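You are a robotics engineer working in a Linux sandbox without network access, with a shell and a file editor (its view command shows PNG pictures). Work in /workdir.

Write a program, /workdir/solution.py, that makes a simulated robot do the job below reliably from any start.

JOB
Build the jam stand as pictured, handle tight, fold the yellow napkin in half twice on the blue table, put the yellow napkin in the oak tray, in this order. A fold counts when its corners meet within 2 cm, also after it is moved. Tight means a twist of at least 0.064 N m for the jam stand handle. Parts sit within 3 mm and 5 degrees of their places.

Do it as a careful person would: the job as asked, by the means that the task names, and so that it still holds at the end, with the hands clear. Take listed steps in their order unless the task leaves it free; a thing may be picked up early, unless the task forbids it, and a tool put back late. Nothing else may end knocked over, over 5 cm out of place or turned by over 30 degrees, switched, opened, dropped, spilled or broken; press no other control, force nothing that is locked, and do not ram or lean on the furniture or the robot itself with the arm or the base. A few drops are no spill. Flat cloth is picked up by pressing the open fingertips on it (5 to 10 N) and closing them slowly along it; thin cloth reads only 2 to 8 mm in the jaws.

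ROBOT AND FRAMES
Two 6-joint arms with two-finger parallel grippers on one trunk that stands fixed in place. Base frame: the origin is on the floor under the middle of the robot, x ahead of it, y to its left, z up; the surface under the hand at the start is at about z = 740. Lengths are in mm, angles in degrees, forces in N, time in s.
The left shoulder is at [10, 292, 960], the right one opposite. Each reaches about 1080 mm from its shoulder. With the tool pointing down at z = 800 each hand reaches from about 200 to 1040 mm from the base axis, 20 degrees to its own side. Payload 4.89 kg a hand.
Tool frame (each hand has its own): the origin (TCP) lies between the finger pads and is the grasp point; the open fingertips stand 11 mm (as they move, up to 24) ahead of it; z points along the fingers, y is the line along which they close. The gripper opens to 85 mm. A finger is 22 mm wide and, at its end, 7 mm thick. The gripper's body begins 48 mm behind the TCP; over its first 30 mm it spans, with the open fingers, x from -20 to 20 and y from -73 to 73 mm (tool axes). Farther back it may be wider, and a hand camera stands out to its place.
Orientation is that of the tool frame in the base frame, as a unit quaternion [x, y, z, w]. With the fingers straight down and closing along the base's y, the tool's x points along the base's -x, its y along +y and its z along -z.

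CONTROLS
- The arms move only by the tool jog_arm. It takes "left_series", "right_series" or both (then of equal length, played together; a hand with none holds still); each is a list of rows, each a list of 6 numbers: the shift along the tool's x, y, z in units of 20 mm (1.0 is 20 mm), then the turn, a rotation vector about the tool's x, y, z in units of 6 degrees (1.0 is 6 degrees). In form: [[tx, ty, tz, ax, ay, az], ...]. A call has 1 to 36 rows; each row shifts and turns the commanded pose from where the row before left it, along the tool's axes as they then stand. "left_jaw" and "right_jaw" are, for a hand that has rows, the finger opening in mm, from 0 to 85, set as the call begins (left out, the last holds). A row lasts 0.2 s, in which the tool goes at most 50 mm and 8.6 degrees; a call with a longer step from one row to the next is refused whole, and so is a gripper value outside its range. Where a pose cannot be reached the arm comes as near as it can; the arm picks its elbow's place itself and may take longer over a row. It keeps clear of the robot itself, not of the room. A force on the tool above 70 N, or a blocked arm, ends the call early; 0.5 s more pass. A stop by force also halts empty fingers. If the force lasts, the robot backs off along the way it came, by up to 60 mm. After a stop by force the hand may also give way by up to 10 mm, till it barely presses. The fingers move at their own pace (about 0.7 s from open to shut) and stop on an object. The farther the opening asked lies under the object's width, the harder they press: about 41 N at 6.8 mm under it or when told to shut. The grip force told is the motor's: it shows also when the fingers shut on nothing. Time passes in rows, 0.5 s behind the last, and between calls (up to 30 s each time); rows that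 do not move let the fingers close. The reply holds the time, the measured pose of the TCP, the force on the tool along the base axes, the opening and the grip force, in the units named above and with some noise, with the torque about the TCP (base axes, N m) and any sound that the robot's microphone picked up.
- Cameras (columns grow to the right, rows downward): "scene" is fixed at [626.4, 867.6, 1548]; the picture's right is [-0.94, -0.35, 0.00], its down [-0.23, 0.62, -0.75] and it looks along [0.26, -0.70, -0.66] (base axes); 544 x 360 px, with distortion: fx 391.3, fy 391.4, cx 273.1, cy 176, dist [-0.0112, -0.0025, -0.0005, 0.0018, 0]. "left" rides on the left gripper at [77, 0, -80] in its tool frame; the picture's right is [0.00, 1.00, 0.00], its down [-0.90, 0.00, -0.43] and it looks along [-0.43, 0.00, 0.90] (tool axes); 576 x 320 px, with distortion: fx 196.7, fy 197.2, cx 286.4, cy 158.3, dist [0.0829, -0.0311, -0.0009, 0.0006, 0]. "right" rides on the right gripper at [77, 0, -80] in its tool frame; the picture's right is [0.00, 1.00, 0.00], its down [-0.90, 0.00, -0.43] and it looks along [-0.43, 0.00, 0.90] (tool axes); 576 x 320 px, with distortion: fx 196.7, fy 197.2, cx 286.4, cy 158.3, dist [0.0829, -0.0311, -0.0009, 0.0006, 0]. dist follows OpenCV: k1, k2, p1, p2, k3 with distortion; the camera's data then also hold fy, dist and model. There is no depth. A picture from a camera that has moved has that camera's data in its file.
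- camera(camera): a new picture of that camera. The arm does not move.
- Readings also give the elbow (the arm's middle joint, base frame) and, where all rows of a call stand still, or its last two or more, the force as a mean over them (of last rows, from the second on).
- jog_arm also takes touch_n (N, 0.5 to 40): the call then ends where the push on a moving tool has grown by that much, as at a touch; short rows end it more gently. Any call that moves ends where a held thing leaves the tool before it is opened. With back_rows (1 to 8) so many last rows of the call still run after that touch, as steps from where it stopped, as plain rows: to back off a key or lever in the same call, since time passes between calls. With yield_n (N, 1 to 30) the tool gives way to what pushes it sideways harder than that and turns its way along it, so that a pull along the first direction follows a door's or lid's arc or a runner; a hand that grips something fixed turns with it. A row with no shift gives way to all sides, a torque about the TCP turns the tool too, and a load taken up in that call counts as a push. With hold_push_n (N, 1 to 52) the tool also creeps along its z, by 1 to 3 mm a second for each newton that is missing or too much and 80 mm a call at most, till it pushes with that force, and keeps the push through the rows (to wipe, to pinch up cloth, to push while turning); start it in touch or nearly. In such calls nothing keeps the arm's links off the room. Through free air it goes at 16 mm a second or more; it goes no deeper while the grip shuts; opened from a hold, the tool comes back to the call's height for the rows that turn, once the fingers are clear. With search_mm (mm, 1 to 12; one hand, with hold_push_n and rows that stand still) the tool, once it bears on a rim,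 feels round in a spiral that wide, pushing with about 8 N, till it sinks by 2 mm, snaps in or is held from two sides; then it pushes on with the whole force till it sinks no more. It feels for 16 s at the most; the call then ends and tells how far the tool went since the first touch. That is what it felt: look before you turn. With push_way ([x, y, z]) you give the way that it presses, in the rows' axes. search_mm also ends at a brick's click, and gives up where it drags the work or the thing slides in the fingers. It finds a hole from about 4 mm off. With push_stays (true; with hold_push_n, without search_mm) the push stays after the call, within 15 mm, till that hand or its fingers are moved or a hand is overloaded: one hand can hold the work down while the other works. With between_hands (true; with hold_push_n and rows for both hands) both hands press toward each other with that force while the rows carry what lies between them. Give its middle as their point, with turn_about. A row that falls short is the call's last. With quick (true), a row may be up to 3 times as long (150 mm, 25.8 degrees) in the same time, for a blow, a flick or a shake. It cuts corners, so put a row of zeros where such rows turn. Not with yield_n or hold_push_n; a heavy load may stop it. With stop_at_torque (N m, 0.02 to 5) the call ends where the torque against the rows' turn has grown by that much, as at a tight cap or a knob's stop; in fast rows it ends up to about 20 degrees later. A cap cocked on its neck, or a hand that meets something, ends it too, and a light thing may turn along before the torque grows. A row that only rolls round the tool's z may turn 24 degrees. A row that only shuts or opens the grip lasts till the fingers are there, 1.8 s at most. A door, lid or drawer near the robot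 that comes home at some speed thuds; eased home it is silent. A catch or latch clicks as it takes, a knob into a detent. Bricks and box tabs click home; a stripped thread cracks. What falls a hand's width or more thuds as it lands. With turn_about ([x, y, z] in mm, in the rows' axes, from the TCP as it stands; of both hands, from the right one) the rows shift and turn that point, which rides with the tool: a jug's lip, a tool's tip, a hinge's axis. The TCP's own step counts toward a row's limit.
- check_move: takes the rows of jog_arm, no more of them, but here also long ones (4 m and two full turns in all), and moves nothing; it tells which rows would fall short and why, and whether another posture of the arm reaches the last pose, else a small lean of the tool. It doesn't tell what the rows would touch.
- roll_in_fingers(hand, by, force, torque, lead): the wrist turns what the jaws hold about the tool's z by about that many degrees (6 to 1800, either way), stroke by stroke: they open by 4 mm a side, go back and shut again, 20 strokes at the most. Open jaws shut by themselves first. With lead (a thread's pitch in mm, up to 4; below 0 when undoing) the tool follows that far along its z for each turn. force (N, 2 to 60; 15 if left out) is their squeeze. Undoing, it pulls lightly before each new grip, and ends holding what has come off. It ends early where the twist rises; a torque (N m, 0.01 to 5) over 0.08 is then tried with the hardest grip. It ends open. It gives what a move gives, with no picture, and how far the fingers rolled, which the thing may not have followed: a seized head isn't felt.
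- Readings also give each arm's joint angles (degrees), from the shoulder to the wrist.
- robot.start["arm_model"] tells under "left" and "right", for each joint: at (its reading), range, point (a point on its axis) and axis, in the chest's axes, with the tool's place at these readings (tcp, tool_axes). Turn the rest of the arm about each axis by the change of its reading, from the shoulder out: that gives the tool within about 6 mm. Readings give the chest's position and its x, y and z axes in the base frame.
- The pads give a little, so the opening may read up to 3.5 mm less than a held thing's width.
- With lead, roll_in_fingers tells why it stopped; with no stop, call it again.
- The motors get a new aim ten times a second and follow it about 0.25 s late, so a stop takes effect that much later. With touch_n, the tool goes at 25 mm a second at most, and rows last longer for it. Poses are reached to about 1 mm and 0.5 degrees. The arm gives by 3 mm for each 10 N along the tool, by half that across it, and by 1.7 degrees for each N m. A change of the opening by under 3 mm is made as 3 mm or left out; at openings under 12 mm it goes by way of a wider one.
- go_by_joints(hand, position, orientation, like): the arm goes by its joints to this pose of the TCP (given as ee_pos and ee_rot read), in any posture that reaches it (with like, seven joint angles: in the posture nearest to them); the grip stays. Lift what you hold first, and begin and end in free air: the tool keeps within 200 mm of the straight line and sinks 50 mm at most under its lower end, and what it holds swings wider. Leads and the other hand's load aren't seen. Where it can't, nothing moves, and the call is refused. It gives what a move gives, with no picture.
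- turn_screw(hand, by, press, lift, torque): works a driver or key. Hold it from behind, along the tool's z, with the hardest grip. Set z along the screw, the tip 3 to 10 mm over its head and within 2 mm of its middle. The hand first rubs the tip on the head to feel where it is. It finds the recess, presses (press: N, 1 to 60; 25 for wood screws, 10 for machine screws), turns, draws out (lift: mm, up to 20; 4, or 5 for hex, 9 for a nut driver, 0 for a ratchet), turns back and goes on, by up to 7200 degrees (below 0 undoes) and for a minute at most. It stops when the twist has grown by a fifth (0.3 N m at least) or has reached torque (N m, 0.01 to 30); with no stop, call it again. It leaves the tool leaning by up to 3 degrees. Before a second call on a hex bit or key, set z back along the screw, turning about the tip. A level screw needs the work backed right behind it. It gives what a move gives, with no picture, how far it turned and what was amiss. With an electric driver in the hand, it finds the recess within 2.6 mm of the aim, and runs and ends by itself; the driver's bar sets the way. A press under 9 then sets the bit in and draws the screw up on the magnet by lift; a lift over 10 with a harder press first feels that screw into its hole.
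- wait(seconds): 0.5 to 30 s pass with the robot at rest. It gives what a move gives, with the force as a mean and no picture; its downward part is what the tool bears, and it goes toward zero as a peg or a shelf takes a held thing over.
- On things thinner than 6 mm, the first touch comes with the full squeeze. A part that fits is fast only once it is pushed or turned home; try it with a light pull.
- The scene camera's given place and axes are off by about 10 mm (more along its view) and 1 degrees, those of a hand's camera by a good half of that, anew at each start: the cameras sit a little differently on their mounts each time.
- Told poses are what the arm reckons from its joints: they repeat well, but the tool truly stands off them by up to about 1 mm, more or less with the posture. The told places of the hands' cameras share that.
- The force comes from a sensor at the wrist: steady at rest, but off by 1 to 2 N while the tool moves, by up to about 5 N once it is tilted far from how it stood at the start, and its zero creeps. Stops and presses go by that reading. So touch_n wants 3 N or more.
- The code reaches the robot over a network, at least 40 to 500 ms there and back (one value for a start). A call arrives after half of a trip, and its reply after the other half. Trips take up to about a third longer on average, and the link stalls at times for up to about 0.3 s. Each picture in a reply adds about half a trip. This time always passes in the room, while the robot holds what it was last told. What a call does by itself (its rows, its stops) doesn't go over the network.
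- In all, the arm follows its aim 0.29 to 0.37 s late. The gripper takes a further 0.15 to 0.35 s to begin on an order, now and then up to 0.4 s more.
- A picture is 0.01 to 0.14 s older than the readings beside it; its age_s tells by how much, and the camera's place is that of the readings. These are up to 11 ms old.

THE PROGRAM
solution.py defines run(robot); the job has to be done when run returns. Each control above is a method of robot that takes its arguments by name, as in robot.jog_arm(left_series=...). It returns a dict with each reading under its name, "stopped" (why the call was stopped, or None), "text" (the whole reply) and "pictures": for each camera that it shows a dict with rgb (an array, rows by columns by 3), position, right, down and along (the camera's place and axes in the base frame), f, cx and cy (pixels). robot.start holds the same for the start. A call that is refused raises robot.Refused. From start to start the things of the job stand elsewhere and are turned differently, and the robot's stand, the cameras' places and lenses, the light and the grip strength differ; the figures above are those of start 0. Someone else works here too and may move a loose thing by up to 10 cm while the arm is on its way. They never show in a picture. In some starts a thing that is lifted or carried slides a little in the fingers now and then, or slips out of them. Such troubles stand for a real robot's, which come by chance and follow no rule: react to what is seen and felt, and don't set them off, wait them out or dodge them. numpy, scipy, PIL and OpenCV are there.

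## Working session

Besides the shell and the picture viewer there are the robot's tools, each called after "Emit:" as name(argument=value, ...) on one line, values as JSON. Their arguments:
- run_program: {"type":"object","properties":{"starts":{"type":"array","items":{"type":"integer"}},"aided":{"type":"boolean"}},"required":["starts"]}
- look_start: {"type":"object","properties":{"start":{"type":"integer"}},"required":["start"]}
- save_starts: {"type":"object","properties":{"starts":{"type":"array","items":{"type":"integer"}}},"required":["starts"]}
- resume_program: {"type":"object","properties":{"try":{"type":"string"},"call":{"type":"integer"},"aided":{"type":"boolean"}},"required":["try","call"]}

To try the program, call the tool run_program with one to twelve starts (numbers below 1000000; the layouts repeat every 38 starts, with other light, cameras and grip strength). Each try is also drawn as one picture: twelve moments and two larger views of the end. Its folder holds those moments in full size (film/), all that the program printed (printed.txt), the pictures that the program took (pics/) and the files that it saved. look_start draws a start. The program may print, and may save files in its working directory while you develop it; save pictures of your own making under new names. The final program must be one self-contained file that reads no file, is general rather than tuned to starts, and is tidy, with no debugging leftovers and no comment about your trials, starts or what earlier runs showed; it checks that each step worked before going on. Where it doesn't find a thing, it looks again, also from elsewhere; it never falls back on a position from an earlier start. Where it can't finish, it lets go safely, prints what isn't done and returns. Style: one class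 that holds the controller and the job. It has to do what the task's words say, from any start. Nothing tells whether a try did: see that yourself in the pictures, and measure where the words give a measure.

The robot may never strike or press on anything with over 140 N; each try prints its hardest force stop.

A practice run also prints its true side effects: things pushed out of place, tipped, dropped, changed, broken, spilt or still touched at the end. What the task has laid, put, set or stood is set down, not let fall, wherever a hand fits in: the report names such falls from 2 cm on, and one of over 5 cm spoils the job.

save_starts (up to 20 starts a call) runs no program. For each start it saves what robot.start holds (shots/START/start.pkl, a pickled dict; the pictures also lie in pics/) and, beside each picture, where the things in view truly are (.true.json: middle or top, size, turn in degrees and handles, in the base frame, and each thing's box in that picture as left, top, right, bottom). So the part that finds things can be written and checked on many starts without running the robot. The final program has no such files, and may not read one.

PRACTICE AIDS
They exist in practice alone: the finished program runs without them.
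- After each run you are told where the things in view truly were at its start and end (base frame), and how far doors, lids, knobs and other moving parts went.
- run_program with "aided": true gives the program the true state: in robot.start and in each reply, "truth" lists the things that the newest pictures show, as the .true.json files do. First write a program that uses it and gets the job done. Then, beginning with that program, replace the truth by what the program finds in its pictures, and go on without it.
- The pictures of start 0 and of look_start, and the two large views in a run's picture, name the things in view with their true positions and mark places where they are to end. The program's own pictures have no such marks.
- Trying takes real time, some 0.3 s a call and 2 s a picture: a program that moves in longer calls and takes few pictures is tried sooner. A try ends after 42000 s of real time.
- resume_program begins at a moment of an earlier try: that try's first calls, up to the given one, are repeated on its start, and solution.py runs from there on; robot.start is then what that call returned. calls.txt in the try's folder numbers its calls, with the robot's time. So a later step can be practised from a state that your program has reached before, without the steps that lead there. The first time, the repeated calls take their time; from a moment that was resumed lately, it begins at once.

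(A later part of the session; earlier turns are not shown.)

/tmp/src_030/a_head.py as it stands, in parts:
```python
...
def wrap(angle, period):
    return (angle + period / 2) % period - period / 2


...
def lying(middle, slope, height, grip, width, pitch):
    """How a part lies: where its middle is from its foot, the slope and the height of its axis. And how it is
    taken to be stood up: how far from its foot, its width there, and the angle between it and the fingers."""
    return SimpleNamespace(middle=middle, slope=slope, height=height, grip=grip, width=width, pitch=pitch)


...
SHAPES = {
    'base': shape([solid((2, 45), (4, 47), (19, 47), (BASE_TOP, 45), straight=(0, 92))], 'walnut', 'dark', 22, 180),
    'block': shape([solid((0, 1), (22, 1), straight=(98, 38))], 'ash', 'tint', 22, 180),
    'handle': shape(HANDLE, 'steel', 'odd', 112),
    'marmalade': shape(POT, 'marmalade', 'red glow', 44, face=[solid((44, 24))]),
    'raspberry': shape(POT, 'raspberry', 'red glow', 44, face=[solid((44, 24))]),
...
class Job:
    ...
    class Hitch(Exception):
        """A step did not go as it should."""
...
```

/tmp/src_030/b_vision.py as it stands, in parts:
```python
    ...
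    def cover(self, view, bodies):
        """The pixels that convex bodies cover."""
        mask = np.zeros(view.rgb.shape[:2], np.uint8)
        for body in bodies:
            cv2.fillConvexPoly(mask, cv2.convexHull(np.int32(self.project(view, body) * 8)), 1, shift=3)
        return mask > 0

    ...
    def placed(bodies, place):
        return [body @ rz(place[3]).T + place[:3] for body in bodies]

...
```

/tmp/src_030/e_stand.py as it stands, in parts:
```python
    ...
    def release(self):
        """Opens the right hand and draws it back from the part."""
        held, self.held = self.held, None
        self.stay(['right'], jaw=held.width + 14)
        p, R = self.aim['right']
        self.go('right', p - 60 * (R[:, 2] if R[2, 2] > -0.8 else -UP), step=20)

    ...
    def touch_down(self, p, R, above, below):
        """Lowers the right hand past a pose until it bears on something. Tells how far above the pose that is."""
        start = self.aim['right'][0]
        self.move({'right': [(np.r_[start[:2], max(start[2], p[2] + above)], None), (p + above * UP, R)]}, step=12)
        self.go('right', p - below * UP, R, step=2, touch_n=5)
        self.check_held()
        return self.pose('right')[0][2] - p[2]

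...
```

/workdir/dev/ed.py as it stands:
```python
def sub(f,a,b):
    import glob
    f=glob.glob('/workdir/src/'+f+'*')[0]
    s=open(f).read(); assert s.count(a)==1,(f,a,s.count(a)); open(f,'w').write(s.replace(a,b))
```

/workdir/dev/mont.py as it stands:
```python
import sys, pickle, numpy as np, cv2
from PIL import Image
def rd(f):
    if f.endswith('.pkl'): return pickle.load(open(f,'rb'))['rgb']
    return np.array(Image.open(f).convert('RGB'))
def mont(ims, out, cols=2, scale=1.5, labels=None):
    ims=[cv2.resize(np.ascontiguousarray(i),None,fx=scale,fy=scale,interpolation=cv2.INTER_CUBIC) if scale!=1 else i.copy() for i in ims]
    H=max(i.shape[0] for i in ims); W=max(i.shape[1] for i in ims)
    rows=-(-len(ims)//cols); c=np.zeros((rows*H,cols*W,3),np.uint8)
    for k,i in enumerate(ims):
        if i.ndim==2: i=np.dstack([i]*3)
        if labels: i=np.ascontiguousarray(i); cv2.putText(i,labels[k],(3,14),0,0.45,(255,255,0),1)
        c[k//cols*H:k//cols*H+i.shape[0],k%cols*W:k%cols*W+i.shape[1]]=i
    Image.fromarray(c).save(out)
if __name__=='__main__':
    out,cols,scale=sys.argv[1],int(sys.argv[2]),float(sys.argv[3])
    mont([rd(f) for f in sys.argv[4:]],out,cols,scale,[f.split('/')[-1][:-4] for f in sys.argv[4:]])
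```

```bash
cd /workdir; cat src/e_stand.py
```

```text
    # ---- Taking and setting parts ----

    def grip(self, name, foot, axes, width, source):
        """Shuts the right hand on a part and notes how the part sits in it."""
        self.stay(['right'], jaw=max(width - 11, 0))
        if abs(self.width('right') - width) > 3:
            raise self.Hitch(f'the {name} is not in the jaws')
        p, R = self.pose('right')
        self.held = SimpleNamespace(name=name, foot=(foot - p) @ R * (1, 0, 1), axes=R.T @ axes,
                                    width=width, source=source, taken=(p, R))
        if source != 'block':
            self.loose[source].sort(key=lambda place: apart(place, p))
            del self.loose[source][0]

    def check_held(self):
        if abs(self.width('right') - self.held.width) > 3.5:
            raise self.Hitch(f'the {self.held.name} has slipped out')

    def release(self):
        """Opens the right hand and draws it back from the part."""
        held, self.held = self.held, None
        self.stay(['right'], jaw=held.width + 14)
        p, R = self.aim['right']
        self.go('right', p - 60 * (R[:, 2] if R[2, 2] > -0.8 else -UP), step=20)

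    def take_standing(self, name, yaws, source, offset=(0, 0, 0)):
        """Takes a standing part from above, with whichever of the yaws leaves the hand most room."""
        height, opening, width = GRIPS[name]
        index = int(np.argmin([place[0] for place in self.loose[source]]))
        place = shifted(self.loose[source][index], offset)
        grip = place[:3] + height * UP
        for lean in range(0, 40, 3):
            choices = [yaw for yaw in yaws
                       if self.reaches('right', np.r_[grip[:2], max(960, grip[2] + 150)], rz(yaw) @ ry(-lean) @ DOWN, 8)]
            if choices:
                break
        else:
            raise self.Hitch(f'the {name} is out of reach')
        room = self.room([(grip, rz(yaw) @ ry(-lean) @ DOWN) for yaw in choices], opening, but=place)
        yaw = choices[np.argmax(np.minimum(room, 14) - np.arange(len(choices)) / 10)]
        self.travel(grip + 60 * UP, rz(yaw) @ ry(-lean) @ DOWN, jaw=opening)
        place = shifted(self.confirm(source, index), offset)
        if SHAPES[name].period:
            yaw = place[3]
        self.come_down(place[:3] + (height + lean / 6) * UP, rz(yaw) @ ry(-lean) @ DOWN, opening)
        self.grip(name, place[:3], rz(yaw), width, source)
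        self.go('right', self.aim['right'][0] + 22 * UP, step=8)

    def come_down(self, p, R, opening):
        """Lowers the open right hand round a standing part."""
        if self.move({'right': [(p + 52 * UP, R), (p, R)]}, opening, step=5, touch_n=6):
            raise self.Hitch('the fingers met something on their way down')

    def lying_grip(self, name, place):
        """The best way to take a lying part. It is direct if the part can be stood up in that grip."""
        part, plans = LYING[name], []
        along = rz(place[3]) @ ry(-part.slope)[:, 0]
        point = place[:3] + part.height * UP + (part.grip - part.middle) * along
        for roll in range(-44, 45, 2):
            down = spin(along, roll) @ unit(along * along[2] - UP)
            axes = np.c_[down, np.cross(along, down), along]
            for pitch, flip in [(part.pitch, 0)] + [(pitch, flip) for pitch in (63, 76, 90, 104, 117) for flip in (0, 180)]:
                R, direct = axes @ ry(-pitch) @ DOWN @ rz(flip), (pitch, flip) == (part.pitch, 0)
                cost = abs(roll) + (40 * (abs(roll) > 26) if direct else 22 + abs(pitch - 90) / 3 + askew(R, self.aim['right'][1]) / 20)
                plans.append(SimpleNamespace(point=point, R=R, axes=axes, roll=roll, direct=direct, cost=cost))
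        room = np.min([self.room([(point - back * plan.R[:, 2], plan.R) for plan in plans], part.width + 11, but=place)
                       for back in (15, 55, 95)], 0)
        for k in np.argsort([plan.cost for plan in plans] + 8 * np.maximum(4 - room, 0)):
            if all(self.reaches('right', point - back * plans[k].R[:, 2], plans[k].R, 12) for back in (15, 95)):
                return plans[k]
        raise self.Hitch(f'the {name} is out of reach')

    def take_lying(self, name):
        """Takes a lying part so that it can be stood up. Where that can't be done as it lies,
        lays it down anew, nearer by and across the arm, and tells so by returning False."""
        source, part = 'lying ' + name, LYING[name]
        plan = self.lying_grip(name, self.loose[source][0])
        for _ in range(3):
            self.travel(plan.point - 95 * plan.R[:, 2], plan.R, jaw=max(60, part.width + 20))
            plan = self.lying_grip(name, self.confirm(source))
            if askew(plan.R, self.aim['right'][1]) < 25:
                break
        else:
            raise self.Hitch(f'the {name} does not lie still')
        point, R, axes = plan.point, plan.R, plan.axes
        self.move({'right': [(point - 85 * R[:, 2], R), (point - (40 + part.width / 2) * R[:, 2], R)]},
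                  jaw=1.1 * part.width + 10, step=15)
        self.go('right', point - 8 * R[:, 2], R, step=2.5, touch_n=4)
        if abs(plan.roll) > 14:
            self.stay(['right'], jaw=part.width + 4)
            self.go('right', point - 8 * R[:, 2], R, step=2, touch_n=3)
        p, R = self.pose('right')
        x, z = np.linalg.solve(np.array([UP, axes[:, 2]]) @ R[:, ::2], [point[2] - p[2], (point - p) @ axes[:, 2]])
        if z > self.tip(part.width) + 2:
            raise self.Hitch(f'the fingers did not get round the {name}')
        turn = wrap(-90 - self.loose[source][0][3], 360)
        self.grip(name, p + R @ (x, 0, z) - part.grip * axes[:, 2], R @ plan.R.T @ axes, part.width, source)
        self.go('right', p - 50 * R[:, 2], R, step=15)
        if not plan.direct:
            self.put_aside([rz(turn + more) @ R for more in (0, -30, 30, -60, 60, -90, 90, 180)])
        return plan.direct

    def put_aside(self, turns):
        """Sets the held part down where the table is free, with the hand in the first of some turns that will do."""
        spots = []
        for rank, R in enumerate(turns):
            z = TABLE - np.vstack(self.held_bodies(np.zeros(3), R))[:, 2].min()
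            next_grip = R @ self.held.axes @ ry(-LYING[self.held.name].pitch) @ DOWN
            points = np.mgrid[740:1010:20, -540:-200:25, z:z + 1].reshape(3, -1).T
            rooms = np.min([self.room([(p, S) for p in points], self.held.width + 14) for S in (R, next_grip)], 0)
            spots += [(min(room, 22) - apart(p, self.aim['right'][0]) / 25 - 6 * rank, p, R, next_grip) for p, room in zip(points, rooms)]
        p, R = next(((p, R) for _, p, R, S in sorted(spots, key=lambda spot: -spot[0])
                     if self.reaches('right', p + 40 * UP, R) and self.reaches('right', p - 60 * S[:, 2] - (25, 0, 0), S)), self.held.taken)
        self.travel(p + 25 * UP, R)
        self.touch_down(p, R, 14, 10)
        self.release()

    def holding_at(self, place, yaw):
        """The pose of the right hand that stands the held part upright at a place."""
        R = rz(yaw) @ self.held.axes.T
        return place[:3] - R @ self.held.foot, R

    def bring(self, offset, yaw, hover):
        """Carries the held part to above its seat, looks at the base again and gives the pose that seats it."""
        self.check_held()
        for _ in range(2):
            base = self.loose['base'][0]
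            p, R = self.holding_at(shifted(base, offset), base[3] + yaw)
            self.travel(p + hover, R)
            self.check_held()
            try:
                base = self.confirm('base')
                return self.holding_at(shifted(base, offset), base[3] + yaw)
            except self.Hitch:
                self.find_base_again()
        raise self.Hitch('the base does not stay in its place')

    def find_base_again(self):
        """Looks for the base from higher up, with the held part out of the way."""
        old = self.loose['base'][0]
        p, R = self.aim['right']
        self.go('right', self.raised('right', p, R, 1000))
        for shift in ((110, 0), (110, -100), (110, 100), (190, 0)):
            self.travel(np.r_[old[:2] + shift, 1020], DOWN)
            found = self.search(self.look('right'), 'base', old, 150)
            if found:
                self.loose['base'] = [found[0][2]]
                return
        raise self.Hitch('the base is not found')

    def touch_down(self, p, R, above, below):
        """Lowers the right hand past a pose until it bears on something. Tells how far above the pose that is."""
        start = self.aim['right'][0]
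        self.move({'right': [(np.r_[start[:2], max(start[2], p[2] + above)], None), (p + above * UP, R)]}, step=12)
        self.go('right', p - below * UP, R, step=2, touch_n=5)
        self.check_held()
        return self.pose('right')[0][2] - p[2]

    @staticmethod
    def likeliest(pokes, depth):
        """Where a seat most likely is, from the spots at which a part came down and the heights at which it stopped.

        A part drops in within less than a millimetre of its seat's middle, and dips a little within about two.
        """
        spots = np.mgrid[-8:8.1:0.2, -8:8.1:0.2].transpose(1, 2, 0)
        belief, rim = (1 + (spots ** 2).sum(2) / 5) ** -2.5, max(0.9 * depth, pokes[:, 2].max())
        for poke in pokes:
            off = np.linalg.norm(spots - poke[:2], axis=2)
            enters, dips = (1 / (1 + np.exp((off - reach) / blur)) for reach, blur in ((0.7, 0.12), (1.9, 0.35)))
            if poke[2] < rim - 0.78 * depth:
                belief *= enters + 0.001
            else:
                belief *= (1 - 0.95 * enters) * (dips + 0.02 if poke[2] < rim - 1 else 1 - 0.75 * dips)
        return spots.reshape(-1, 2)[gaussian_filter(belief, 2.5).argmax()]

    def seat(self, p, R):
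        """Lowers the held part into its seat, feeling round for that as long as it lands on the rim."""
        depth, foot = DEPTHS[self.held.name], p + R @ self.held.foot
        spot, above, pokes = np.zeros(2), depth + 8, np.zeros((0, 3))
        for _ in range(18):
            height = self.touch_down(p + np.r_[spot, 0], R, above, 8)
            at, S = self.pose('right')
            slid = height - pokes[:, 2].max(initial=-depth)
            if slid > 2.5 and height - slid > 0.8 * depth and len(pokes) > 1:
                pokes[:, 2] += slid
            pokes = np.vstack([pokes, np.r_[(at + S @ self.held.foot - foot)[:2], height]])
            if height < max(0.2 * depth, pokes[:, 2].max() - 0.78 * depth):
                return
            spot = self.likeliest(pokes, depth)
            above = max(pokes[:, 2].max() + 2.5, pokes[:, 2].min() + depth * (pokes[:, 2].min() < 0.75 * depth) + 1.5)
        raise self.Hitch(f'the {self.held.name} does not go into its seat')

    def put_back(self):
        """Sets down what the right hand still holds, where it was taken."""
        if self.held and abs(self.width('right') - self.held.width) < 3.5:
            p, R = self.held.taken
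            self.travel(p + 30 * UP, R)
            if self.held.source == 'block':
                self.seat(p, R)
            else:
                self.touch_down(p, R, 22, 6)
            self.release()

    def withdraw(self, hand):
        """Lets go of whatever a hand touches, and takes it up and away."""
        self.stay([hand], jaw=min(self.width(hand) + 14, 85))
        p, R = self.aim[hand]
        p = p - 40 * R[:, 2] + 10 * UP
        with suppress(self.Hitch):
            self.move({hand: [(p, R), (self.raised(hand, p, R, 1000), R)]}, step=25)
        p, R = self.park(hand)[0]
        self.send(self.robot.go_by_joints, [hand], hand=hand, position=p.tolist(),
                  orientation=Rotation.from_matrix(R).as_quat().tolist(), like=list(self.robot.start[hand + '_joint angles']))

    def recover(self):
        """Frees both hands after a hitch and forgets where the loose parts were."""
        with suppress(self.Hitch):
            self.put_back()
        self.held = None
        for hand in HANDS:
            if np.linalg.norm(self.aim[hand][0] - self.park(hand)[0][0]) > 10:
                with suppress(self.Hitch):
                    self.withdraw(hand)
        self.loose = {form: [] for form in self.loose}

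    # ---- The jam stand ----

    def stand_handle(self):
        """Stands the handle on the start of the stud's thread."""
        if self.take_lying('handle'):
            p, R = self.bring((0, 0, BASE_TOP + THREAD), 5 - self.loose['base'][0][3], (-12, 0, 32))
            error = self.touch_down(p + (0, 14, -THREAD), R, 14, 12)
            self.seat(p + error * UP, R)
            self.release()
            self.riders['base'].append(SEATS['base'][0])

    def tighten_handle(self):
        """Screws the handle down by its knob while the left hand holds the base."""
        base = self.loose['base'][0]
        self.travel(base[:3] + 215 * UP, rz(30) @ DOWN, jaw=85)
        base = self.confirm('base')
        R = rz(-55) @ ry(-40) @ DOWN @ rz(-90)
        spot = shifted(base, (0, 50, RECESS_FLOOR))[:3]
        self.move({'left': [((600, 60, 980), rz(20) @ DOWN), self.by_tips(spot + 90 * UP - 50 * R[:, 2], R),
                            self.by_tips(spot + 22 * UP, R)]}, jaw=0)
        self.go('left', *self.by_tips(spot - 5 * UP, R), step=3, touch_n=4)
        self.stay(['left'], hold_push_n=12, push_stays=True, push_way=(-UP @ R).tolist())
        self.go('right', base[:3] + (BASE_TOP + THREAD + KNOB_AT - 3) * UP, jaw=45, step=20)
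        self.stay(['right'], jaw=25)
        if self.width('right') < 26:
            self.riders['base'].clear()
            raise self.Hitch('the handle is not standing on its stud')
        for _ in range(2):
            self.send(self.robot.roll_in_fingers, ['right'], hand='right', by=1440, force=15, torque=0.1, lead=1.0)
            if self.reply['stopped']:
                break
        if 'rose to the torque' not in (self.reply['stopped'] or ''):
            raise self.Hitch('the handle does not get tight')
        self.tight = True
        self.go('right', self.aim['right'][0] + 60 * UP, jaw=50, step=20)
        p = self.aim['left'][0]
        self.move({'left': [(p + 40 * UP, R), (p + 90 * UP - 50 * R[:, 2], R), ((600, 60, 980), rz(20) @ DOWN)] + self.park('left')})

    def fit_part(self, name, offset):
        """Takes a pot, a lid or a spoon and sets it into its seat. A pot that has fallen over is only stood up."""
        if name == 'spoon' and self.riders['block']:
            yaw, rider = 0, min(self.riders['block'])
            self.take_standing(name, [self.loose['block'][0][3]], 'block', rider[1])
            self.riders['block'].remove(rider)
        elif name == 'spoon':
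            yaw = -self.loose['base'][0][3]
            if offset[0] > 0:
                raise self.Hitch('a fallen spoon can not be brought into the far hole')
            if not self.take_lying(name):
                return
        elif self.loose[name]:
            yaw = -90 * np.sign(offset[1])
            self.take_standing(name, yaw / 6 * np.array([3, 4, 2, 5, 1, 6, 0, -1, -2, -3, -4, -5, -6]), name)
        else:
            if self.take_lying(name):
                self.put_aside([rz(yaw) @ self.held.axes.T for yaw in (0, -25, 25)])
            return
        self.seat(*self.bring(offset, yaw, (DEPTHS[name] + 22) * UP))
        self.release()
        if name == 'spoon':
            self.straighten_spoon(offset)
        self.note_seated(self.look('right'), 'base', (name, offset))

    def straighten_spoon(self, offset):
        """Looks straight down on a seated spoon, and turns it in its hole until its bowl is in line with the base."""
        due, (height, opening, width) = shifted(self.loose['base'][0], offset), GRIPS['spoon']
        grip, R = due[:3] + height * UP, rz(due[3]) @ DOWN
        for _ in range(3):
            self.travel(grip + 40 * UP - CAMERA[0] * R[:, 0], R, jaw=85)
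            place, sight, match = self.refine(self.look('right'), 'spoon', due, play=(10, 10, 0, 60))
            off = wrap(place[3] - due[3], 180)
            if match < 0.6 or not 3.5 < abs(off) < 34:
                return
            turned = rz(np.clip(off, -28, 28)) @ R
            self.travel(grip + 60 * UP, turned, jaw=opening)
            self.come_down(grip, turned, opening)
            self.stay(['right'], jaw=width - 4)
            self.go('right', grip, rz(-off) @ turned)
            self.stay(['right'], jaw=opening)
            self.go('right', grip + 60 * UP, step=20)

    def build_stand(self):
        """Looks at the parts and does the next step of the leaflet, until every part is seen in its seat."""
        self.calibrate('right')
        hitches = 0
        for _ in range(32):
            try:
                self.survey(first=max(hitches - 1, 0))
                empty = [seat for seat in SEATS['base'] if seat not in self.riders['base']]
                if not empty:
                    return
                if empty[0][0] == 'handle':
                    self.stand_handle()
                elif not self.tight:
                    self.tighten_handle()
                else:
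                    self.fit_part(*empty[0])
                hitches = 0
            except self.Hitch:
                hitches += 1
                if hitches == len(LOOKOUTS):
                    raise
                self.recover()
        raise self.Hitch('its parts do not come together')
```

```bash
cd /workdir; cat src/f_napkin.py src/g_run.py src/z_end.py; cat dev/build.sh dev/probe.py dev/inj2.py dev/h.py dev/lg.sh
```

```text
    # ---- The napkin ----

    def find_table_edge(self, views):
        """The x of the table's near edge, from the views that were taken above the table."""
        points = self.grid((600, self.napkin.centre[1]), 150, TABLE, 0.5)[:, ::20]
        edges = []
        for view in views:
            blue, seen = self.sample(view, view.colours['table'], points)
            rise = gaussian_filter1d(blue, 4, axis=0, order=1)
            found = [points[i, j, 0] for j, i in enumerate(rise[:450].argmax(0))
                     if seen[max(i - 12, 0):i + 12, j].all() and rise[i, j] > 0.05]
            if len(found) > 8 and view.eye[0] > np.median(found) + 10:
                edges.append(np.median(found))
        if not edges:
            raise self.Hitch('the edge of the table is not found')
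        return np.median(edges)

    def look_at_napkin(self, hand, centre, z=TABLE + 2):
        """The folded napkin, seen from above; from a second place too if it is not all in sight."""
        views = []
        for shift, distance in (((0, 0, 0), 300), ((60, 40 * SIDE[hand], 0), 330)):
            self.go(hand, *self.overlook(hand, np.r_[centre[:2], TABLE] + shift, distance), jaw=85)
            views.append(self.look(hand))
            napkin = self.cloth(views, centre, z)
            if napkin is not None and napkin.whole:
                break
        if napkin is None:
            raise self.Hitch('the napkin is not found')
        return napkin

    def hems(self, napkin, point, yaw):
        """How far from a point the napkin's right and left hem are, along a line that is turned by yaw from y."""
        along, across = ((napkin.points - point[:2]) @ rz(yaw)[:2, :2]).T if napkin else np.zeros((2, 0))
        near = across[abs(along) < 10]
        if len(near) < 200:
            raise self.Hitch('the napkin is not where it should be')
        low, high = np.percentile(near, [2, 98])
        return low - (high - low) / 48, high + (high - low) / 48

    def pinch_up(self, points, turns):
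        """Pinches flat cloth with each hand: gathers it while pressing on it, then shuts on it firmly."""
        hands = HANDS
        for force in (8, 10, 10):
            self.move({hand: [self.by_tips(points[hand] + height * UP, turns[hand], PINCH) for height in (70, 4)]
                       for hand in hands}, jaw=PINCH, step=30)
            self.stay(hands, rows=4, hold_push_n=force)
            self.stay(hands, jaw=7, rows=4, hold_push_n=force)
            self.stay(hands, jaw=0, rows=2)
            self.move({hand: [self.by_tips(points[hand] + 16 * UP, turns[hand])] for hand in hands}, step=8)
            hands = [hand for hand in hands if self.width(hand) < 0.8]
            if not hands:
                return
        raise self.Hitch('the napkin can not be pinched up')

    def take_at_edge(self, y, R, least):
        """Shuts the left hand, from below and above, on all the layers that hang over the table's edge.

        The lower finger first feels for the side of the table, so that it can come up close beside it.
        """
        def lower_tip(x, z):
            return self.by_tips(np.array([x, y, TABLE + z]) + 31 * np.sign(R[2, 1]) * R[:, 1], R, 62)

        rim = self.table_edge - 11 * abs(R[0, 0])
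        self.move({'left': [lower_tip(rim - 57, 18), lower_tip(rim - 42, -23), lower_tip(rim - 5, -23)]}, jaw=62, step=30)
        if self.go('left', *lower_tip(rim + 5, -23), step=1.5, touch_n=3):
            rim = (self.pose('left')[0] - lower_tip(0, -23)[0])[0]
        for gap in (EDGE_GAP, 1):
            self.move({'left': [lower_tip(rim - gap, -23), lower_tip(rim - gap, -14)]})
            self.go('left', *self.by_tips((rim - gap, y, TABLE + 3), R), jaw=0, step=4)
            self.stay(['left'], rows=1)
            if self.width('left') >= least:
                return
            self.stay(['left'], jaw=30)
            self.move({'left': [lower_tip(rim - 57, 18), lower_tip(rim - 42, -23)]}, jaw=62, step=30)
        raise self.Hitch('the corners of the napkin are not all in the jaws')

    def fold_once(self):
        """Lifts the napkin by its middle line and lays it down doubled, its corners just over the table's edge."""
        views = self.calibrate('left')
        self.napkin = self.cloth(views, self.aim['left'][0])
        self.table_edge = self.find_table_edge(views)
        turns = {hand: rz(-SIDE[hand] * 90) @ DOWN for hand in HANDS}

        def both(x, y, z, yaw=0, tilt=0):
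            return {hand: self.by_tips((x, y, TABLE + z) + SIDE[hand] * half * rz(yaw)[:, 1], rz(yaw) @ ry(tilt) @ turns[hand])
                    for hand in HANDS}

        for _ in range(3):
            napkin, half = self.napkin, self.napkin.size[1] / 2 - INSET
            self.move({hand: [both(*napkin.centre[:2], 190, napkin.yaw)[hand]] for hand in HANDS}, jaw=85)
            views = [self.look(hand) for hand in HANDS]
            self.napkin = self.cloth(views, napkin.centre)
            if self.napkin is None:
                raise self.Hitch('the napkin is not found')
            if apart(self.napkin.centre, napkin.centre) < 8:
                break
        centre, yaw, edge, hang = self.napkin.centre, self.napkin.yaw, self.table_edge, napkin.size[0] / 2 - GATHER
        left, right = (self.hems(self.cloth([view], centre), centre, yaw)[side] for view, side in zip(views, (1, 0)))
        (x, y, _), half = centre + (left + right) / 2 * rz(yaw)[:, 1], (left - right) / 2 - PINCH_INSET
        self.pinch_up({hand: np.array([x, y, TABLE]) + SIDE[hand] * half * rz(yaw)[:, 1] for hand in HANDS},
                      {hand: rz(yaw) @ turns[hand] for hand in HANDS})
        crest = edge - OVERHANG + hang
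        for way, step in (([(x, y, hang + 25, yaw), (edge - 27, y, hang + 25)], 25),
                          ([(edge - 27, y, hang - 66), (edge + 23, y, hang - 81, 0, 7), (crest - 76, y, 44, 0, 20),
                            (crest, y, 9, 0, 25)], 15)):
            self.move({hand: [both(*stop)[hand] for stop in way] for hand in HANDS}, step=step)
            if min(map(self.width, HANDS)) < 0.8:
                raise self.Hitch('the napkin has slipped out')
        self.crest = np.array([[crest, y - half], [crest, y + half]])
        self.stay(['left'], jaw=25)
        p, R = self.aim['left']
        self.move({'left': [(p - 25 * R[:, 2] + 10 * UP, R), (p + 90 * UP, R)]}, step=30)
        self.napkin = self.look_at_napkin('left', (edge + 80, y + 60))
        if self.napkin.size.min() > 0.62 * napkin.size[0]:
            raise self.Hitch('the napkin does not lie doubled')

    def fold_again(self):
        """Turns the right half over onto the left: the left hand leads its corners, the right hand its crease."""
        right, left = self.hems(self.napkin, (self.table_edge + 16, 0), 0)
        start, span, width = right + INSET, left - right - 2 * INSET - 2, self.crest[1, 1] - self.crest[0, 1] - 2
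        level, upright = ry(-70) @ rz(-90) @ DOWN, rz(90) @ DOWN
        self.move({'left': [((640, right + 280, 880), ry(-30) @ rz(-60) @ DOWN),
                            ((560, right + 210, 830), ry(-60) @ rz(-90) @ DOWN)]}, jaw=62)
        self.take_at_edge(start, level, 0.8)
        ways = {hand: [] for hand in HANDS}
        for k in range(1, 17):
            angle = 180 * k / 16
            done, bulge = k / 32 + (1 - np.cos(np.radians(angle))) / 4, np.sin(np.radians(angle))
            z = TABLE + min(200 * np.sqrt(done * (1 - done)) if done < 0.5 else 100, 0.6 * (1 - done) * span)
            ways['left'].append(self.by_tips((self.table_edge - 2 - done, start + span * done, z + 3 + 11 * done), level @ rz(-angle)))
            ways['right'].append(self.by_tips(np.r_[self.crest[0] + (-10 * min(1, k / 3) - 17 * bulge, width * done), z + 9 + 14 * bulge],
                                              spin((1, -1, 0), 12 * done) @ ry(25 * max(0, 1 - k / 5)) @ rz(-angle) @ upright))
        self.move(ways, step=20)
        for hand, opening, way in (('left', 14, ((-35, 0, 0), (-50, 0, 60))), ('right', 22, ((0, 0, 30), (-40, -60, 100)))):
            self.stay([hand], jaw=opening)
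            self.move({hand: [(self.aim[hand][0] + shift, None) for shift in way]}, step=15)
        self.napkin = self.look_at_napkin('right', (self.table_edge + 80, left - 110))
        if self.napkin.size.max() > 0.65 * (left - right):
            raise self.Hitch('the napkin does not lie in quarters')

    def find_tray(self):
        """The tray as the right hand sees it from the side, where it is out of the left hand's way."""
        for x, y, roll in ((850, 400, 42), (950, 400, 42), (750, 400, 42), (850, 300, 32)):
            self.go('right', *self.overlook('right', (x, y, TABLE), 560, roll), jaw=85)
            found = self.search(self.look('right'), 'tray', (x, y), 250)
            if found:
                return found[0][2]
        raise self.Hitch('the tray is not found')

    def lay_in_tray(self):
        """Takes all four corners together, draws the napkin over the rim and lays it out in the tray."""
        y = self.hems(self.napkin, (self.table_edge + 16, 0), 0)[1] - 2 - INSET
        R = self.aim['left'][1]
        self.find_tray()
        self.go('left', (530, y, 820), R, jaw=50)
        self.take_at_edge(y, R, 2.3)
        raised, start = ry(-45) @ rz(90) @ DOWN, np.array([self.table_edge - 27, y, TABLE])
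        self.move({'left': [self.by_tips(start + (0, 15, 30), raised), self.by_tips(start + (0, 60, 70), rz(-30) @ raised)]}, step=15)
        tray = self.find_tray()
        corner, way_in, yaw = shifted(tray, (66, 66, 5))[:3], rz(45 + tray[3])[:, 0], tray[3]
        lean = next((lean for lean in range(0, 45, 2) if self.reaches('left', corner + 32 * UP, ry(-lean) @ rz(yaw) @ DOWN, 38)), 45)
        R = ry(-lean) @ rz(yaw) @ DOWN
        self.move({'left': [self.by_tips(corner - back * way_in + height * UP, R)
                            for back, height in ((170, 66), (90, 30), (0, 8))]}, step=15)
        self.go('left', *self.by_tips(corner + 11 * UP, R, 14), jaw=14)
        self.stay(['left'], rows=2)
        self.move({'left': [self.by_tips(corner + shift - 30 * R[:, 2], R, 20) for shift in (11 * UP + 8 * way_in, 90 * UP)]}, step=15)
        self.move({'right': self.park('right')})
        self.napkin = self.look_at_napkin('left', tray, TABLE + 8)
        if apart(self.napkin.centre, tray) > 50 or self.napkin.size.max() > 240:
            raise self.Hitch('the napkin does not lie folded inside the tray')
        self.move({'left': self.park('left')})

    # ---- The whole job ----

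    def do(self):
        steps = {'building the jam stand': self.build_stand, 'the first fold': self.fold_once,
                 'the second fold': self.fold_again, 'laying the napkin in the tray': self.lay_in_tray}
        for done, step in enumerate(steps.values()):
            try:
                step()
            except self.Hitch as hitch:
                self.recover()
                print(f'Not done: {", ".join(list(steps)[done:])} ({hitch}).')
                return
        print('The jam stand is built, and the napkin lies folded in the tray.')

def run(robot):
    Job(robot).do()
#!/bin/bash
cd /workdir
if [ "$1" = final ]; then cat src/*.py > solution.py; else cat src/[a-y]_*.py dev/probe.py > solution.py; fi
python -m py_compile solution.py && wc -l solution.py


# ======== development probe ========
import pickle, traceback, sys, copy
np.set_printoptions(precision=1, suppress=True, linewidth=220)
LOG = open('log.txt', 'w', buffering=1)
def log(*a): print(*a, file=LOG)
NAMES = dict(base='jam stand base', block='spoon block', lid='jam pot lid', marmalade='marmalade pot', raspberry='raspberry jam pot', handle='jam stand handle', tray='napkin tray', spoon='jam spoon')
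NAMES.update({'lying ' + k: v for k, v in NAMES.items()})
def callers():
    f, out = sys._getframe(2), []
    while f:
        if f.f_code.co_name not in ('send', 'jog', 'move', 'go', 'stay', 'persist', 'do', 'run', 'build_stand', '<listcomp>', 'look') and isinstance(f.f_locals.get('self'), Job): out.append(f.f_code.co_name)
        f = f.f_back
    out = [x for i, x in enumerate(out) if i == 0 or x != out[i-1]]
    return '<'.join(out[:3])
class Probe(Job):
    n = 0; truth = []; calls = 0
    def send(self, control, hands, **a):
        self.calls += 1
        try: Job.send(self, control, hands, **a)
        except self.Hitch as e: self.calls -= 1; log('REFUSED', callers(), e); raise
        l = self.reply
        extra = [x for x in l['text'].split('\n') if not x.startswith(('left_', 'right_', 'chest', 'time_s', 'left joints', 'right joints', 'stopped'))]
        for h in hands:
            log(self.calls, h[0].upper(), l['time_s'], callers(), l[h+'_ee_pos'], 'F', l.get(h+'_mean force', l[h+'_force']), 'w', l[h+'_width'], l[h+'_gripper_force'], (l['stopped'] or '').replace('\n', ' ')[:110], extra or '')
    def look(self, hand):
        got = self.robot.camera(camera=hand); self.calls += 1; self.truth = got.get('truth') or []
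        d = dict(got['pictures'][hand]); d['reply'] = {k: v for k, v in self.reply.items() if k != 'pictures'}; d['truth'] = self.truth
        view = self.make_view(hand, got['pictures'][hand])
        d['state'] = copy.deepcopy({k: getattr(self, k) for k in ('mounting', 'blue', 'loose', 'riders', 'held', 'table_edge')})
        pickle.dump(d, open('p%03d_%s_%s.pkl' % (self.calls, hand, callers().replace('<', '-')), 'wb'))
        log(self.calls, 'LOOK', hand, callers())
        for t in self.truth:
            if t['name'] == 'yellow napkin' and self.table_edge:
                c = np.array(t['own_corners']); log('   NAP spread %.0f' % max(np.linalg.norm(a-b) for a in c for b in c), 'AD %.0f BC %.0f' % (np.linalg.norm(c[0]-c[3]), np.linalg.norm(c[1]-c[2])), c.astype(int).tolist(), t['top_z'])
        return view
    def true(self, name, place):
        T = [t for t in self.truth if t['name'] == NAMES[name]]
        if not T: return ''
        t = min(T, key=lambda t: apart(t.get('centre', t.get('top')), place))
        return 'off %s yaw %.1f z %s tilt %s' % (place[:2] - t.get('centre', t.get('top'))[:2], wrap(place[3] - t['yaw'] - 90, 90 if name == 'tray' else 180), t.get('foot_top_z'), t.get('tilt'))
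    def refine(self, view, name, guess, **o):
        r = Job.refine(self, view, name, guess, **o)
        if sys._getframe(1).f_code.co_name != 'search' and 'survey' not in callers().split('<')[0]: log('   FIT', name, r[0], 'moved', r[0] - guess, 'sight %.2f match %.2f' % r[1:], self.true(name, r[0]))
        return r
    def survey(self, **a):
        v = Job.survey(self, **a)
        for n, ps in self.loose.items():
            for p in ps: log('   AT', n, p, self.true(n, p))
        return v
    def cloth(self, *a, **k):
        r = Job.cloth(self, *a, **k); log('   CLOTH', r and (r.centre, round(r.yaw, 1), r.size, r.whole)); return r
    def solve_mounting(self, *a):
        r = Job.solve_mounting(self, *a); log('   MOUNT', r); return r
    def touch_down(self, *a, **k):
        r = Job.touch_down(self, *a, **k); log('   TOUCH %.1f' % r); return r
    def note_seated(self, view, carrier, seat):
        Job.note_seated(self, view, carrier, seat); log('   SITS', carrier, seat, seat in self.riders[carrier])
    def find_tray(self):
        r = Job.find_tray(self); log('   TRAY', r, self.true('tray', r)); return r
    def lying_grip(self, name, place):
        r = Job.lying_grip(self, name, place); log('   PLAN', name, place, r.direct, r.roll, round(r.cost)); return r
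    def recover(self):
        log('HITCH', repr(sys.exc_info()[1])); Job.recover(self)
def run(robot):
    j = Probe(robot)
    try: j.do()
    except Exception: log('FAILED', traceback.format_exc()); print(traceback.format_exc()[-600:])
    log('END', j.reply['time_s'])
# dev only: stand only; spoons seated with a deliberate yaw error; deliberate drops
class Inj(Probe):
    drop_in = None
    def bring(self, offset, yaw, hover):
        if self.held.name == 'spoon' and self.held.source == 'block':
            d = self.rng.choice([0, 4, -4, 8, -8, 14, -14, 22, -22]); log('INJECT spoon yaw', d); yaw += d
        return Probe.bring(self, offset, yaw, hover)
    def grip(self, name, *a):
        Probe.grip(self, name, *a)
        kind = 'pot' if name in ('marmalade', 'raspberry') else name
        self.drop_in = None
        if kind in self.drops and self.rng.random() < (1 if kind == 'handle' or self.seen.get(kind) else 0.5):
            self.drops.remove(kind); self.drop_in = int(self.rng.choice([3, 4, 5, 7, 9, 12, 15])); log('INJECT drop', name, 'after rows', self.drop_in)
        self.seen[kind] = 1
    def jog(self, rows, jaw, **o):
        if self.held and self.drop_in is not None and 'right' in rows and 'touch_n' not in o:
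            if len(rows['right']) >= self.drop_in:
                k, self.drop_in = self.drop_in, None
                Probe.jog(self, {'right': rows['right'][:k]}, jaw, **o)
                Probe.jog(self, {'right': [STILL] * 2}, self.held.width + 9)
                Probe.jog(self, {'right': [STILL] * 2}, max(self.held.width - 11, 0))
                raise self.Hitch('injected drop')
            self.drop_in -= len(rows['right'])
        return Probe.jog(self, rows, jaw, **o)
    def fold_once(self):
        self.travel(*self.overlook('right', (745, -340, TABLE), 300), jaw=85); self.look('right')
        raise self.Hitch('stand only')
def run(robot):
    j = Inj(robot); j.rng = np.random.default_rng(int(abs(sum(robot.start['right_ee_pos'])) * 10) + int(robot.start['pictures']['scene']['rgb'].sum() % 1000))
    j.drops = ['spoon'] + [j.rng.choice(['pot', 'lid', 'pot', 'lid', 'handle'])]; j.seen = {}
    try: j.do()
    except Exception: log('FAILED', traceback.format_exc()); print(traceback.format_exc()[-600:])
    log('END', j.reply['time_s'])
"""offline harness"""
import sys, pickle, glob, numpy as np, os
sys.path.insert(0,'/workdir/dev')
np.set_printoptions(precision=2, suppress=True, linewidth=200)
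src=''.join(open(f).read() for f in sorted(glob.glob('/workdir/src/[a-y]_*.py')))
exec(compile(src,'job','exec'), globals())
FIX=pickle.load(open('/workdir/dev/fix.pkl','rb'))
class _R:
    start=pickle.load(open('/workdir/shots/0/start.pkl','rb'))
class Off(Job):
    def __init__(s): Job.__init__(s,_R)
    def load(s,f):
        d=pickle.load(open(f,'rb')); h=os.path.basename(f).split('_')[1]; s.reply=d['reply']
        for k,v in d.get('state',{}).items(): s.loose.update(v) if k=='loose' else setattr(s,k,v)
        v=s.make_view(h,d); v.truth=d.get('truth') or []; v.reply=d['reply']; return v
def job(s):
    j=Off(); j.mounting={h:FIX[s,h] for h in HANDS}; j.load(f'/workdir/runs/017_start{s}/p01_right_cal.pkl'); j.load(f'/workdir/runs/017_start{s}/p09_left_cal.pkl'); return j
NAMES = dict(base='jam stand base', block='spoon block', lid='jam pot lid', marmalade='marmalade pot', raspberry='raspberry jam pot', handle='jam stand handle', tray='napkin tray', spoon='jam spoon')
NAMES.update({'lying ' + k: v for k, v in NAMES.items()})
def true(T,k):
    out=[]
    for t in T:
        if t['name']==NAMES[k]:
            if k.startswith('lying')!=(t.get('tilt',0)>45): continue
            c=t.get('centre',t.get('top')); z=740 if k=='tray' or k.startswith('lying') else t['foot_top_z'][0]
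            out.append(np.r_[c[:2],z,t['yaw']+90])
    return out
def draw(j,v,items,scale=3):
    im=cv2.resize(v.rgb.astype(np.uint8),None,fx=scale,fy=scale,interpolation=cv2.INTER_CUBIC)
    for n,p in items:
        for u in j.project(v,j.outline(v,j.placed(SHAPES[n].bodies,p))[0]): cv2.circle(im,tuple(int(x) for x in (u+.5)*scale),1,(0,255,0),-1)
    cs,_=cv2.findContours(np.uint8(~v.free),0,1); cv2.drawContours(im,[c*scale for c in cs],-1,(255,0,255),1)
    return im
#!/bin/bash
# compact log: lg.sh RUN START
grep -vE "^   (AT|SITS)|withdraw|^[0-9]+ LOOK|travel<survey" /workdir/runs/$1_start$2/log.txt | sed -e 's/; the commanded pose.*//' -e 's/stopped in row/stop/' -e 's/the force on the tool changed by as much as was asked/T/' -e 's/touch_down<seat<fit_part/td/' -e 's/<fit_part//' -e 's/(right hand)//' -e 's/ moved \[[^]]*\]//' -e 's/ R [0-9.]* / /' | tr -s ' ' | cut -c1-150
```

```bash
cd /workdir/dev; cat v27.py; cat ed.py; cat v21.py; ls ../runs/030_start36 | head -80
```

```text
from h import *
for f in sorted(glob.glob('../runs/030_start36/p*'))[-9:]:
    j=Off(); v=j.load(f); T=true(v.truth,'lying raspberry')
    if not T: continue
    p,s,m=j.refine(v,'lying raspberry',T[0]+(-4,3,0,0)); p[3]=wrap(p[3],180)
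    a,b=[j.cover(v,j.placed(SHAPES['lying raspberry'].bodies,p+(0,0,0,t))) for t in (0,180)]
    if (a&~b).sum()<5: continue
    print(f[-40:],p,round(m,2),[ (c,[round(float(np.median(v.contrasts[c][x&~y&v.free])),2) for x,y in ((a,b),(b,a))]) for c in ('dark','tint','glow')])
def sub(f,a,b):
    import glob
    f=glob.glob('/workdir/src/'+f+'*')[0]
    s=open(f).read(); assert s.count(a)==1,(f,a,s.count(a)); open(f,'w').write(s.replace(a,b))
from h import *
from mont import mont
ims=[]
for f in sys.argv[1:]:
    j=Off(); v=j.load(f); im=draw(j,v,j.things(),2)
    if j.held:
        cs,_=cv2.findContours(np.uint8(j.cover(v,j.held_bodies(*j.pose('right')))),0,1); cv2.drawContours(im,[c*2 for c in cs],-1,(255,255,0),1)
    ims.append(im)
mont(ims,'../view/a.png',2 if len(ims)<7 else 3,0.8 if len(ims)<7 else 0.56,[f.split('/')[-2][4:]+' '+f.split('/')[-1][:-4] for f in sys.argv[1:]])
calls.txt
film
film.png
log.txt
p002_right_calibrate.pkl
p004_right_calibrate.pkl
p006_right_calibrate.pkl
p008_right_calibrate.pkl
p010_right_calibrate.pkl
p012_right_calibrate.pkl
p015_right_survey.pkl
p017_right_confirm-take_lying-stand_handle.pkl
p025_right_confirm-bring-stand_handle.pkl
p033_right_survey.pkl
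p035_right_confirm-tighten_handle.pkl
p045_right_survey.pkl
p047_right_confirm-take_standing-fit_part.pkl
p052_right_confirm-bring-fit_part.pkl
p057_right_fit_part.pkl
p059_right_survey.pkl
p061_right_confirm-take_standing-fit_part.pkl
p068_right_survey.pkl
p070_right_confirm-take_standing-fit_part.pkl
p081_right_survey.pkl
p083_right_survey.pkl
p085_right_confirm-take_lying-fit_part.pkl
p092_right_survey.pkl
p094_right_survey.pkl
p096_right_confirm-take_lying-fit_part.pkl
p103_right_survey.pkl
p105_right_survey.pkl
p107_right_confirm-take_lying-fit_part.pkl
p114_right_survey.pkl
p116_right_survey.pkl
p118_right_survey.pkl
p120_right_confirm-take_lying-fit_part.pkl
pics
printed.txt
solution.py
```

```bash
cd /workdir/dev; cp -r ../src /tmp/src_031pre; cat > /tmp/e.py <<'E'
from ed import sub
sub('e_', "if height < max(0.2 * depth,", "if height < max(0.45 * depth,")
sub('a_', "'spoon': lying(58, 0, 6, 70, 11, 60)", "'spoon': lying(58, 0, 6, 62, 11, 72)")
sub('c_', "[(0, 0, -68, 20), (0, 0, -115, 40), (0, 0, -190, 45), (80, 0, -95, 30)]", "[(0, 0, -68, 20), (0, 0, -100, 42), (0, 0, -135, 45), (0, 0, -190, 45), (80, 0, -95, 30)]")
sub('d_', """        place[3] = wrap(place[3], SHAPES[name].period or 360)
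""", """        if name in ('lying marmalade', 'lying raspberry'):
            place[3] += 180 * self.foot_first(view, name, place)
        place[3] = wrap(place[3], SHAPES[name].period or 360)
""")
sub('d_', """    def search(self""", """    def foot_first(self, view, name, place):
        \"\"\"Whether a lying pot is the other way round: the empty glass above its jam shows by a faint tint.\"\"\"
        this, other = (self.cover(view, self.placed(SHAPES[name].bodies, place + (0, 0, 0, turn))) & view.free for turn in (0, 180))
        tints = [np.median(np.r_[view.contrasts['tint'][end], 0]) for end in (this & ~other, other & ~this)]
        return tints[1] > tints[0]

    def search(self""")
sub('e_', """        self.touch_down(p, R, 14, 10)
        self.release()
""", """        if self.touch_down(p, R, 18, 10) > 8:
            raise self.Hitch(f'the {self.held.name} does not come down on its foot')
        self.release()
""")
E
python /tmp/e.py 2>&1 || (cp /tmp/e.py ./_e.py; python _e.py; rm _e.py); grep -n "foot_first" ../src/*.py; grep -n "lying raspberry\|HITCH\|PLAN\|TOUCH" ../runs/030_start36/log.txt | tail -32 | cut -c1-170
```

```text
Traceback (most recent call last):
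  File "/tmp/e.py", line 1, in <module>
    from ed import sub
ModuleNotFoundError: No module named 'ed'
../src/d_find.py:56:            place[3] += 180 * self.foot_first(view, name, place)
../src/d_find.py:60:    def foot_first(self, view, name, place):
36:   PLAN handle [1023.9 -214.6  740.   -73.9] True 18 18
40:   PLAN handle [1022.8 -216.1  740.   -73.7] True 18 18
52:   TOUCH -1.2
55:   TOUCH 0.1
96:   TOUCH 0.1
114:HITCH Hitch('the raspberry is not in the jaws')
141:HITCH Hitch('injected drop')
151:   AT lying raspberry [ 829.9 -296.5  740.   155.8] off [-5.1  3.5] yaw 0.8 z [728.0, 807.0] tilt 90
154:   PLAN raspberry [ 829.9 -296.5  740.   155.8] True 4 4
157:   FIT lying raspberry [ 830.5 -296.5  740.   155.5] moved [ 0.6  0.  -0.  -0.3] sight 1.00 match 0.97 off [-4.5  3.5] yaw 0.5 z [728.0, 807.0] tilt 90
158:   PLAN raspberry [ 830.5 -296.5  740.   155.5] True 4 4
161:HITCH Hitch('the fingers did not get round the raspberry')
181:   AT lying raspberry [ 830.7 -297.4  740.   155.8] off [-4.3  2.6] yaw 0.8 z [728.0, 807.0] tilt 90
184:   PLAN raspberry [ 830.7 -297.4  740.   155.8] True 4 4
187:   FIT lying raspberry [ 830.9 -296.7  740.   155.7] moved [ 0.1  0.7 -0.  -0.1] sight 1.00 match 0.95 off [-4.1  3.3] yaw 0.7 z [728.0, 807.0] tilt 90
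188:   PLAN raspberry [ 830.9 -296.7  740.   155.7] True 4 4
191:HITCH Hitch('the fingers did not get round the raspberry')
201:   AT lying raspberry [ 830.3 -297.   740.   155.7] off [-4.7  3. ] yaw 0.7 z [728.0, 807.0] tilt 90
204:   PLAN raspberry [ 830.3 -297.   740.   155.7] True 4 4
207:   FIT lying raspberry [ 830.8 -296.6  740.   155.6] moved [ 0.5  0.4 -0.  -0.1] sight 1.00 match 0.96 off [-4.2  3.4] yaw 0.6 z [728.0, 807.0] tilt 90
208:   PLAN raspberry [ 830.8 -296.6  740.   155.6] True 4 4
211:HITCH Hitch('the fingers did not get round the raspberry')
237:   AT lying raspberry [ 830.3 -297.   740.   155.5] off [-4.7  3. ] yaw 0.5 z [728.0, 807.0] tilt 90
240:   PLAN raspberry [ 830.3 -297.   740.   155.5] True 4 4
243:   FIT lying raspberry [ 830.7 -296.7  740.   155.7] moved [ 0.4  0.3 -0.   0.2] sight 1.00 match 0.96 off [-4.3  3.3] yaw 0.7 z [728.0, 807.0] tilt 90
244:   PLAN raspberry [ 830.7 -296.7  740.   155.7] True 4 4
247:HITCH Hitch('the fingers did not get round the raspberry')
```

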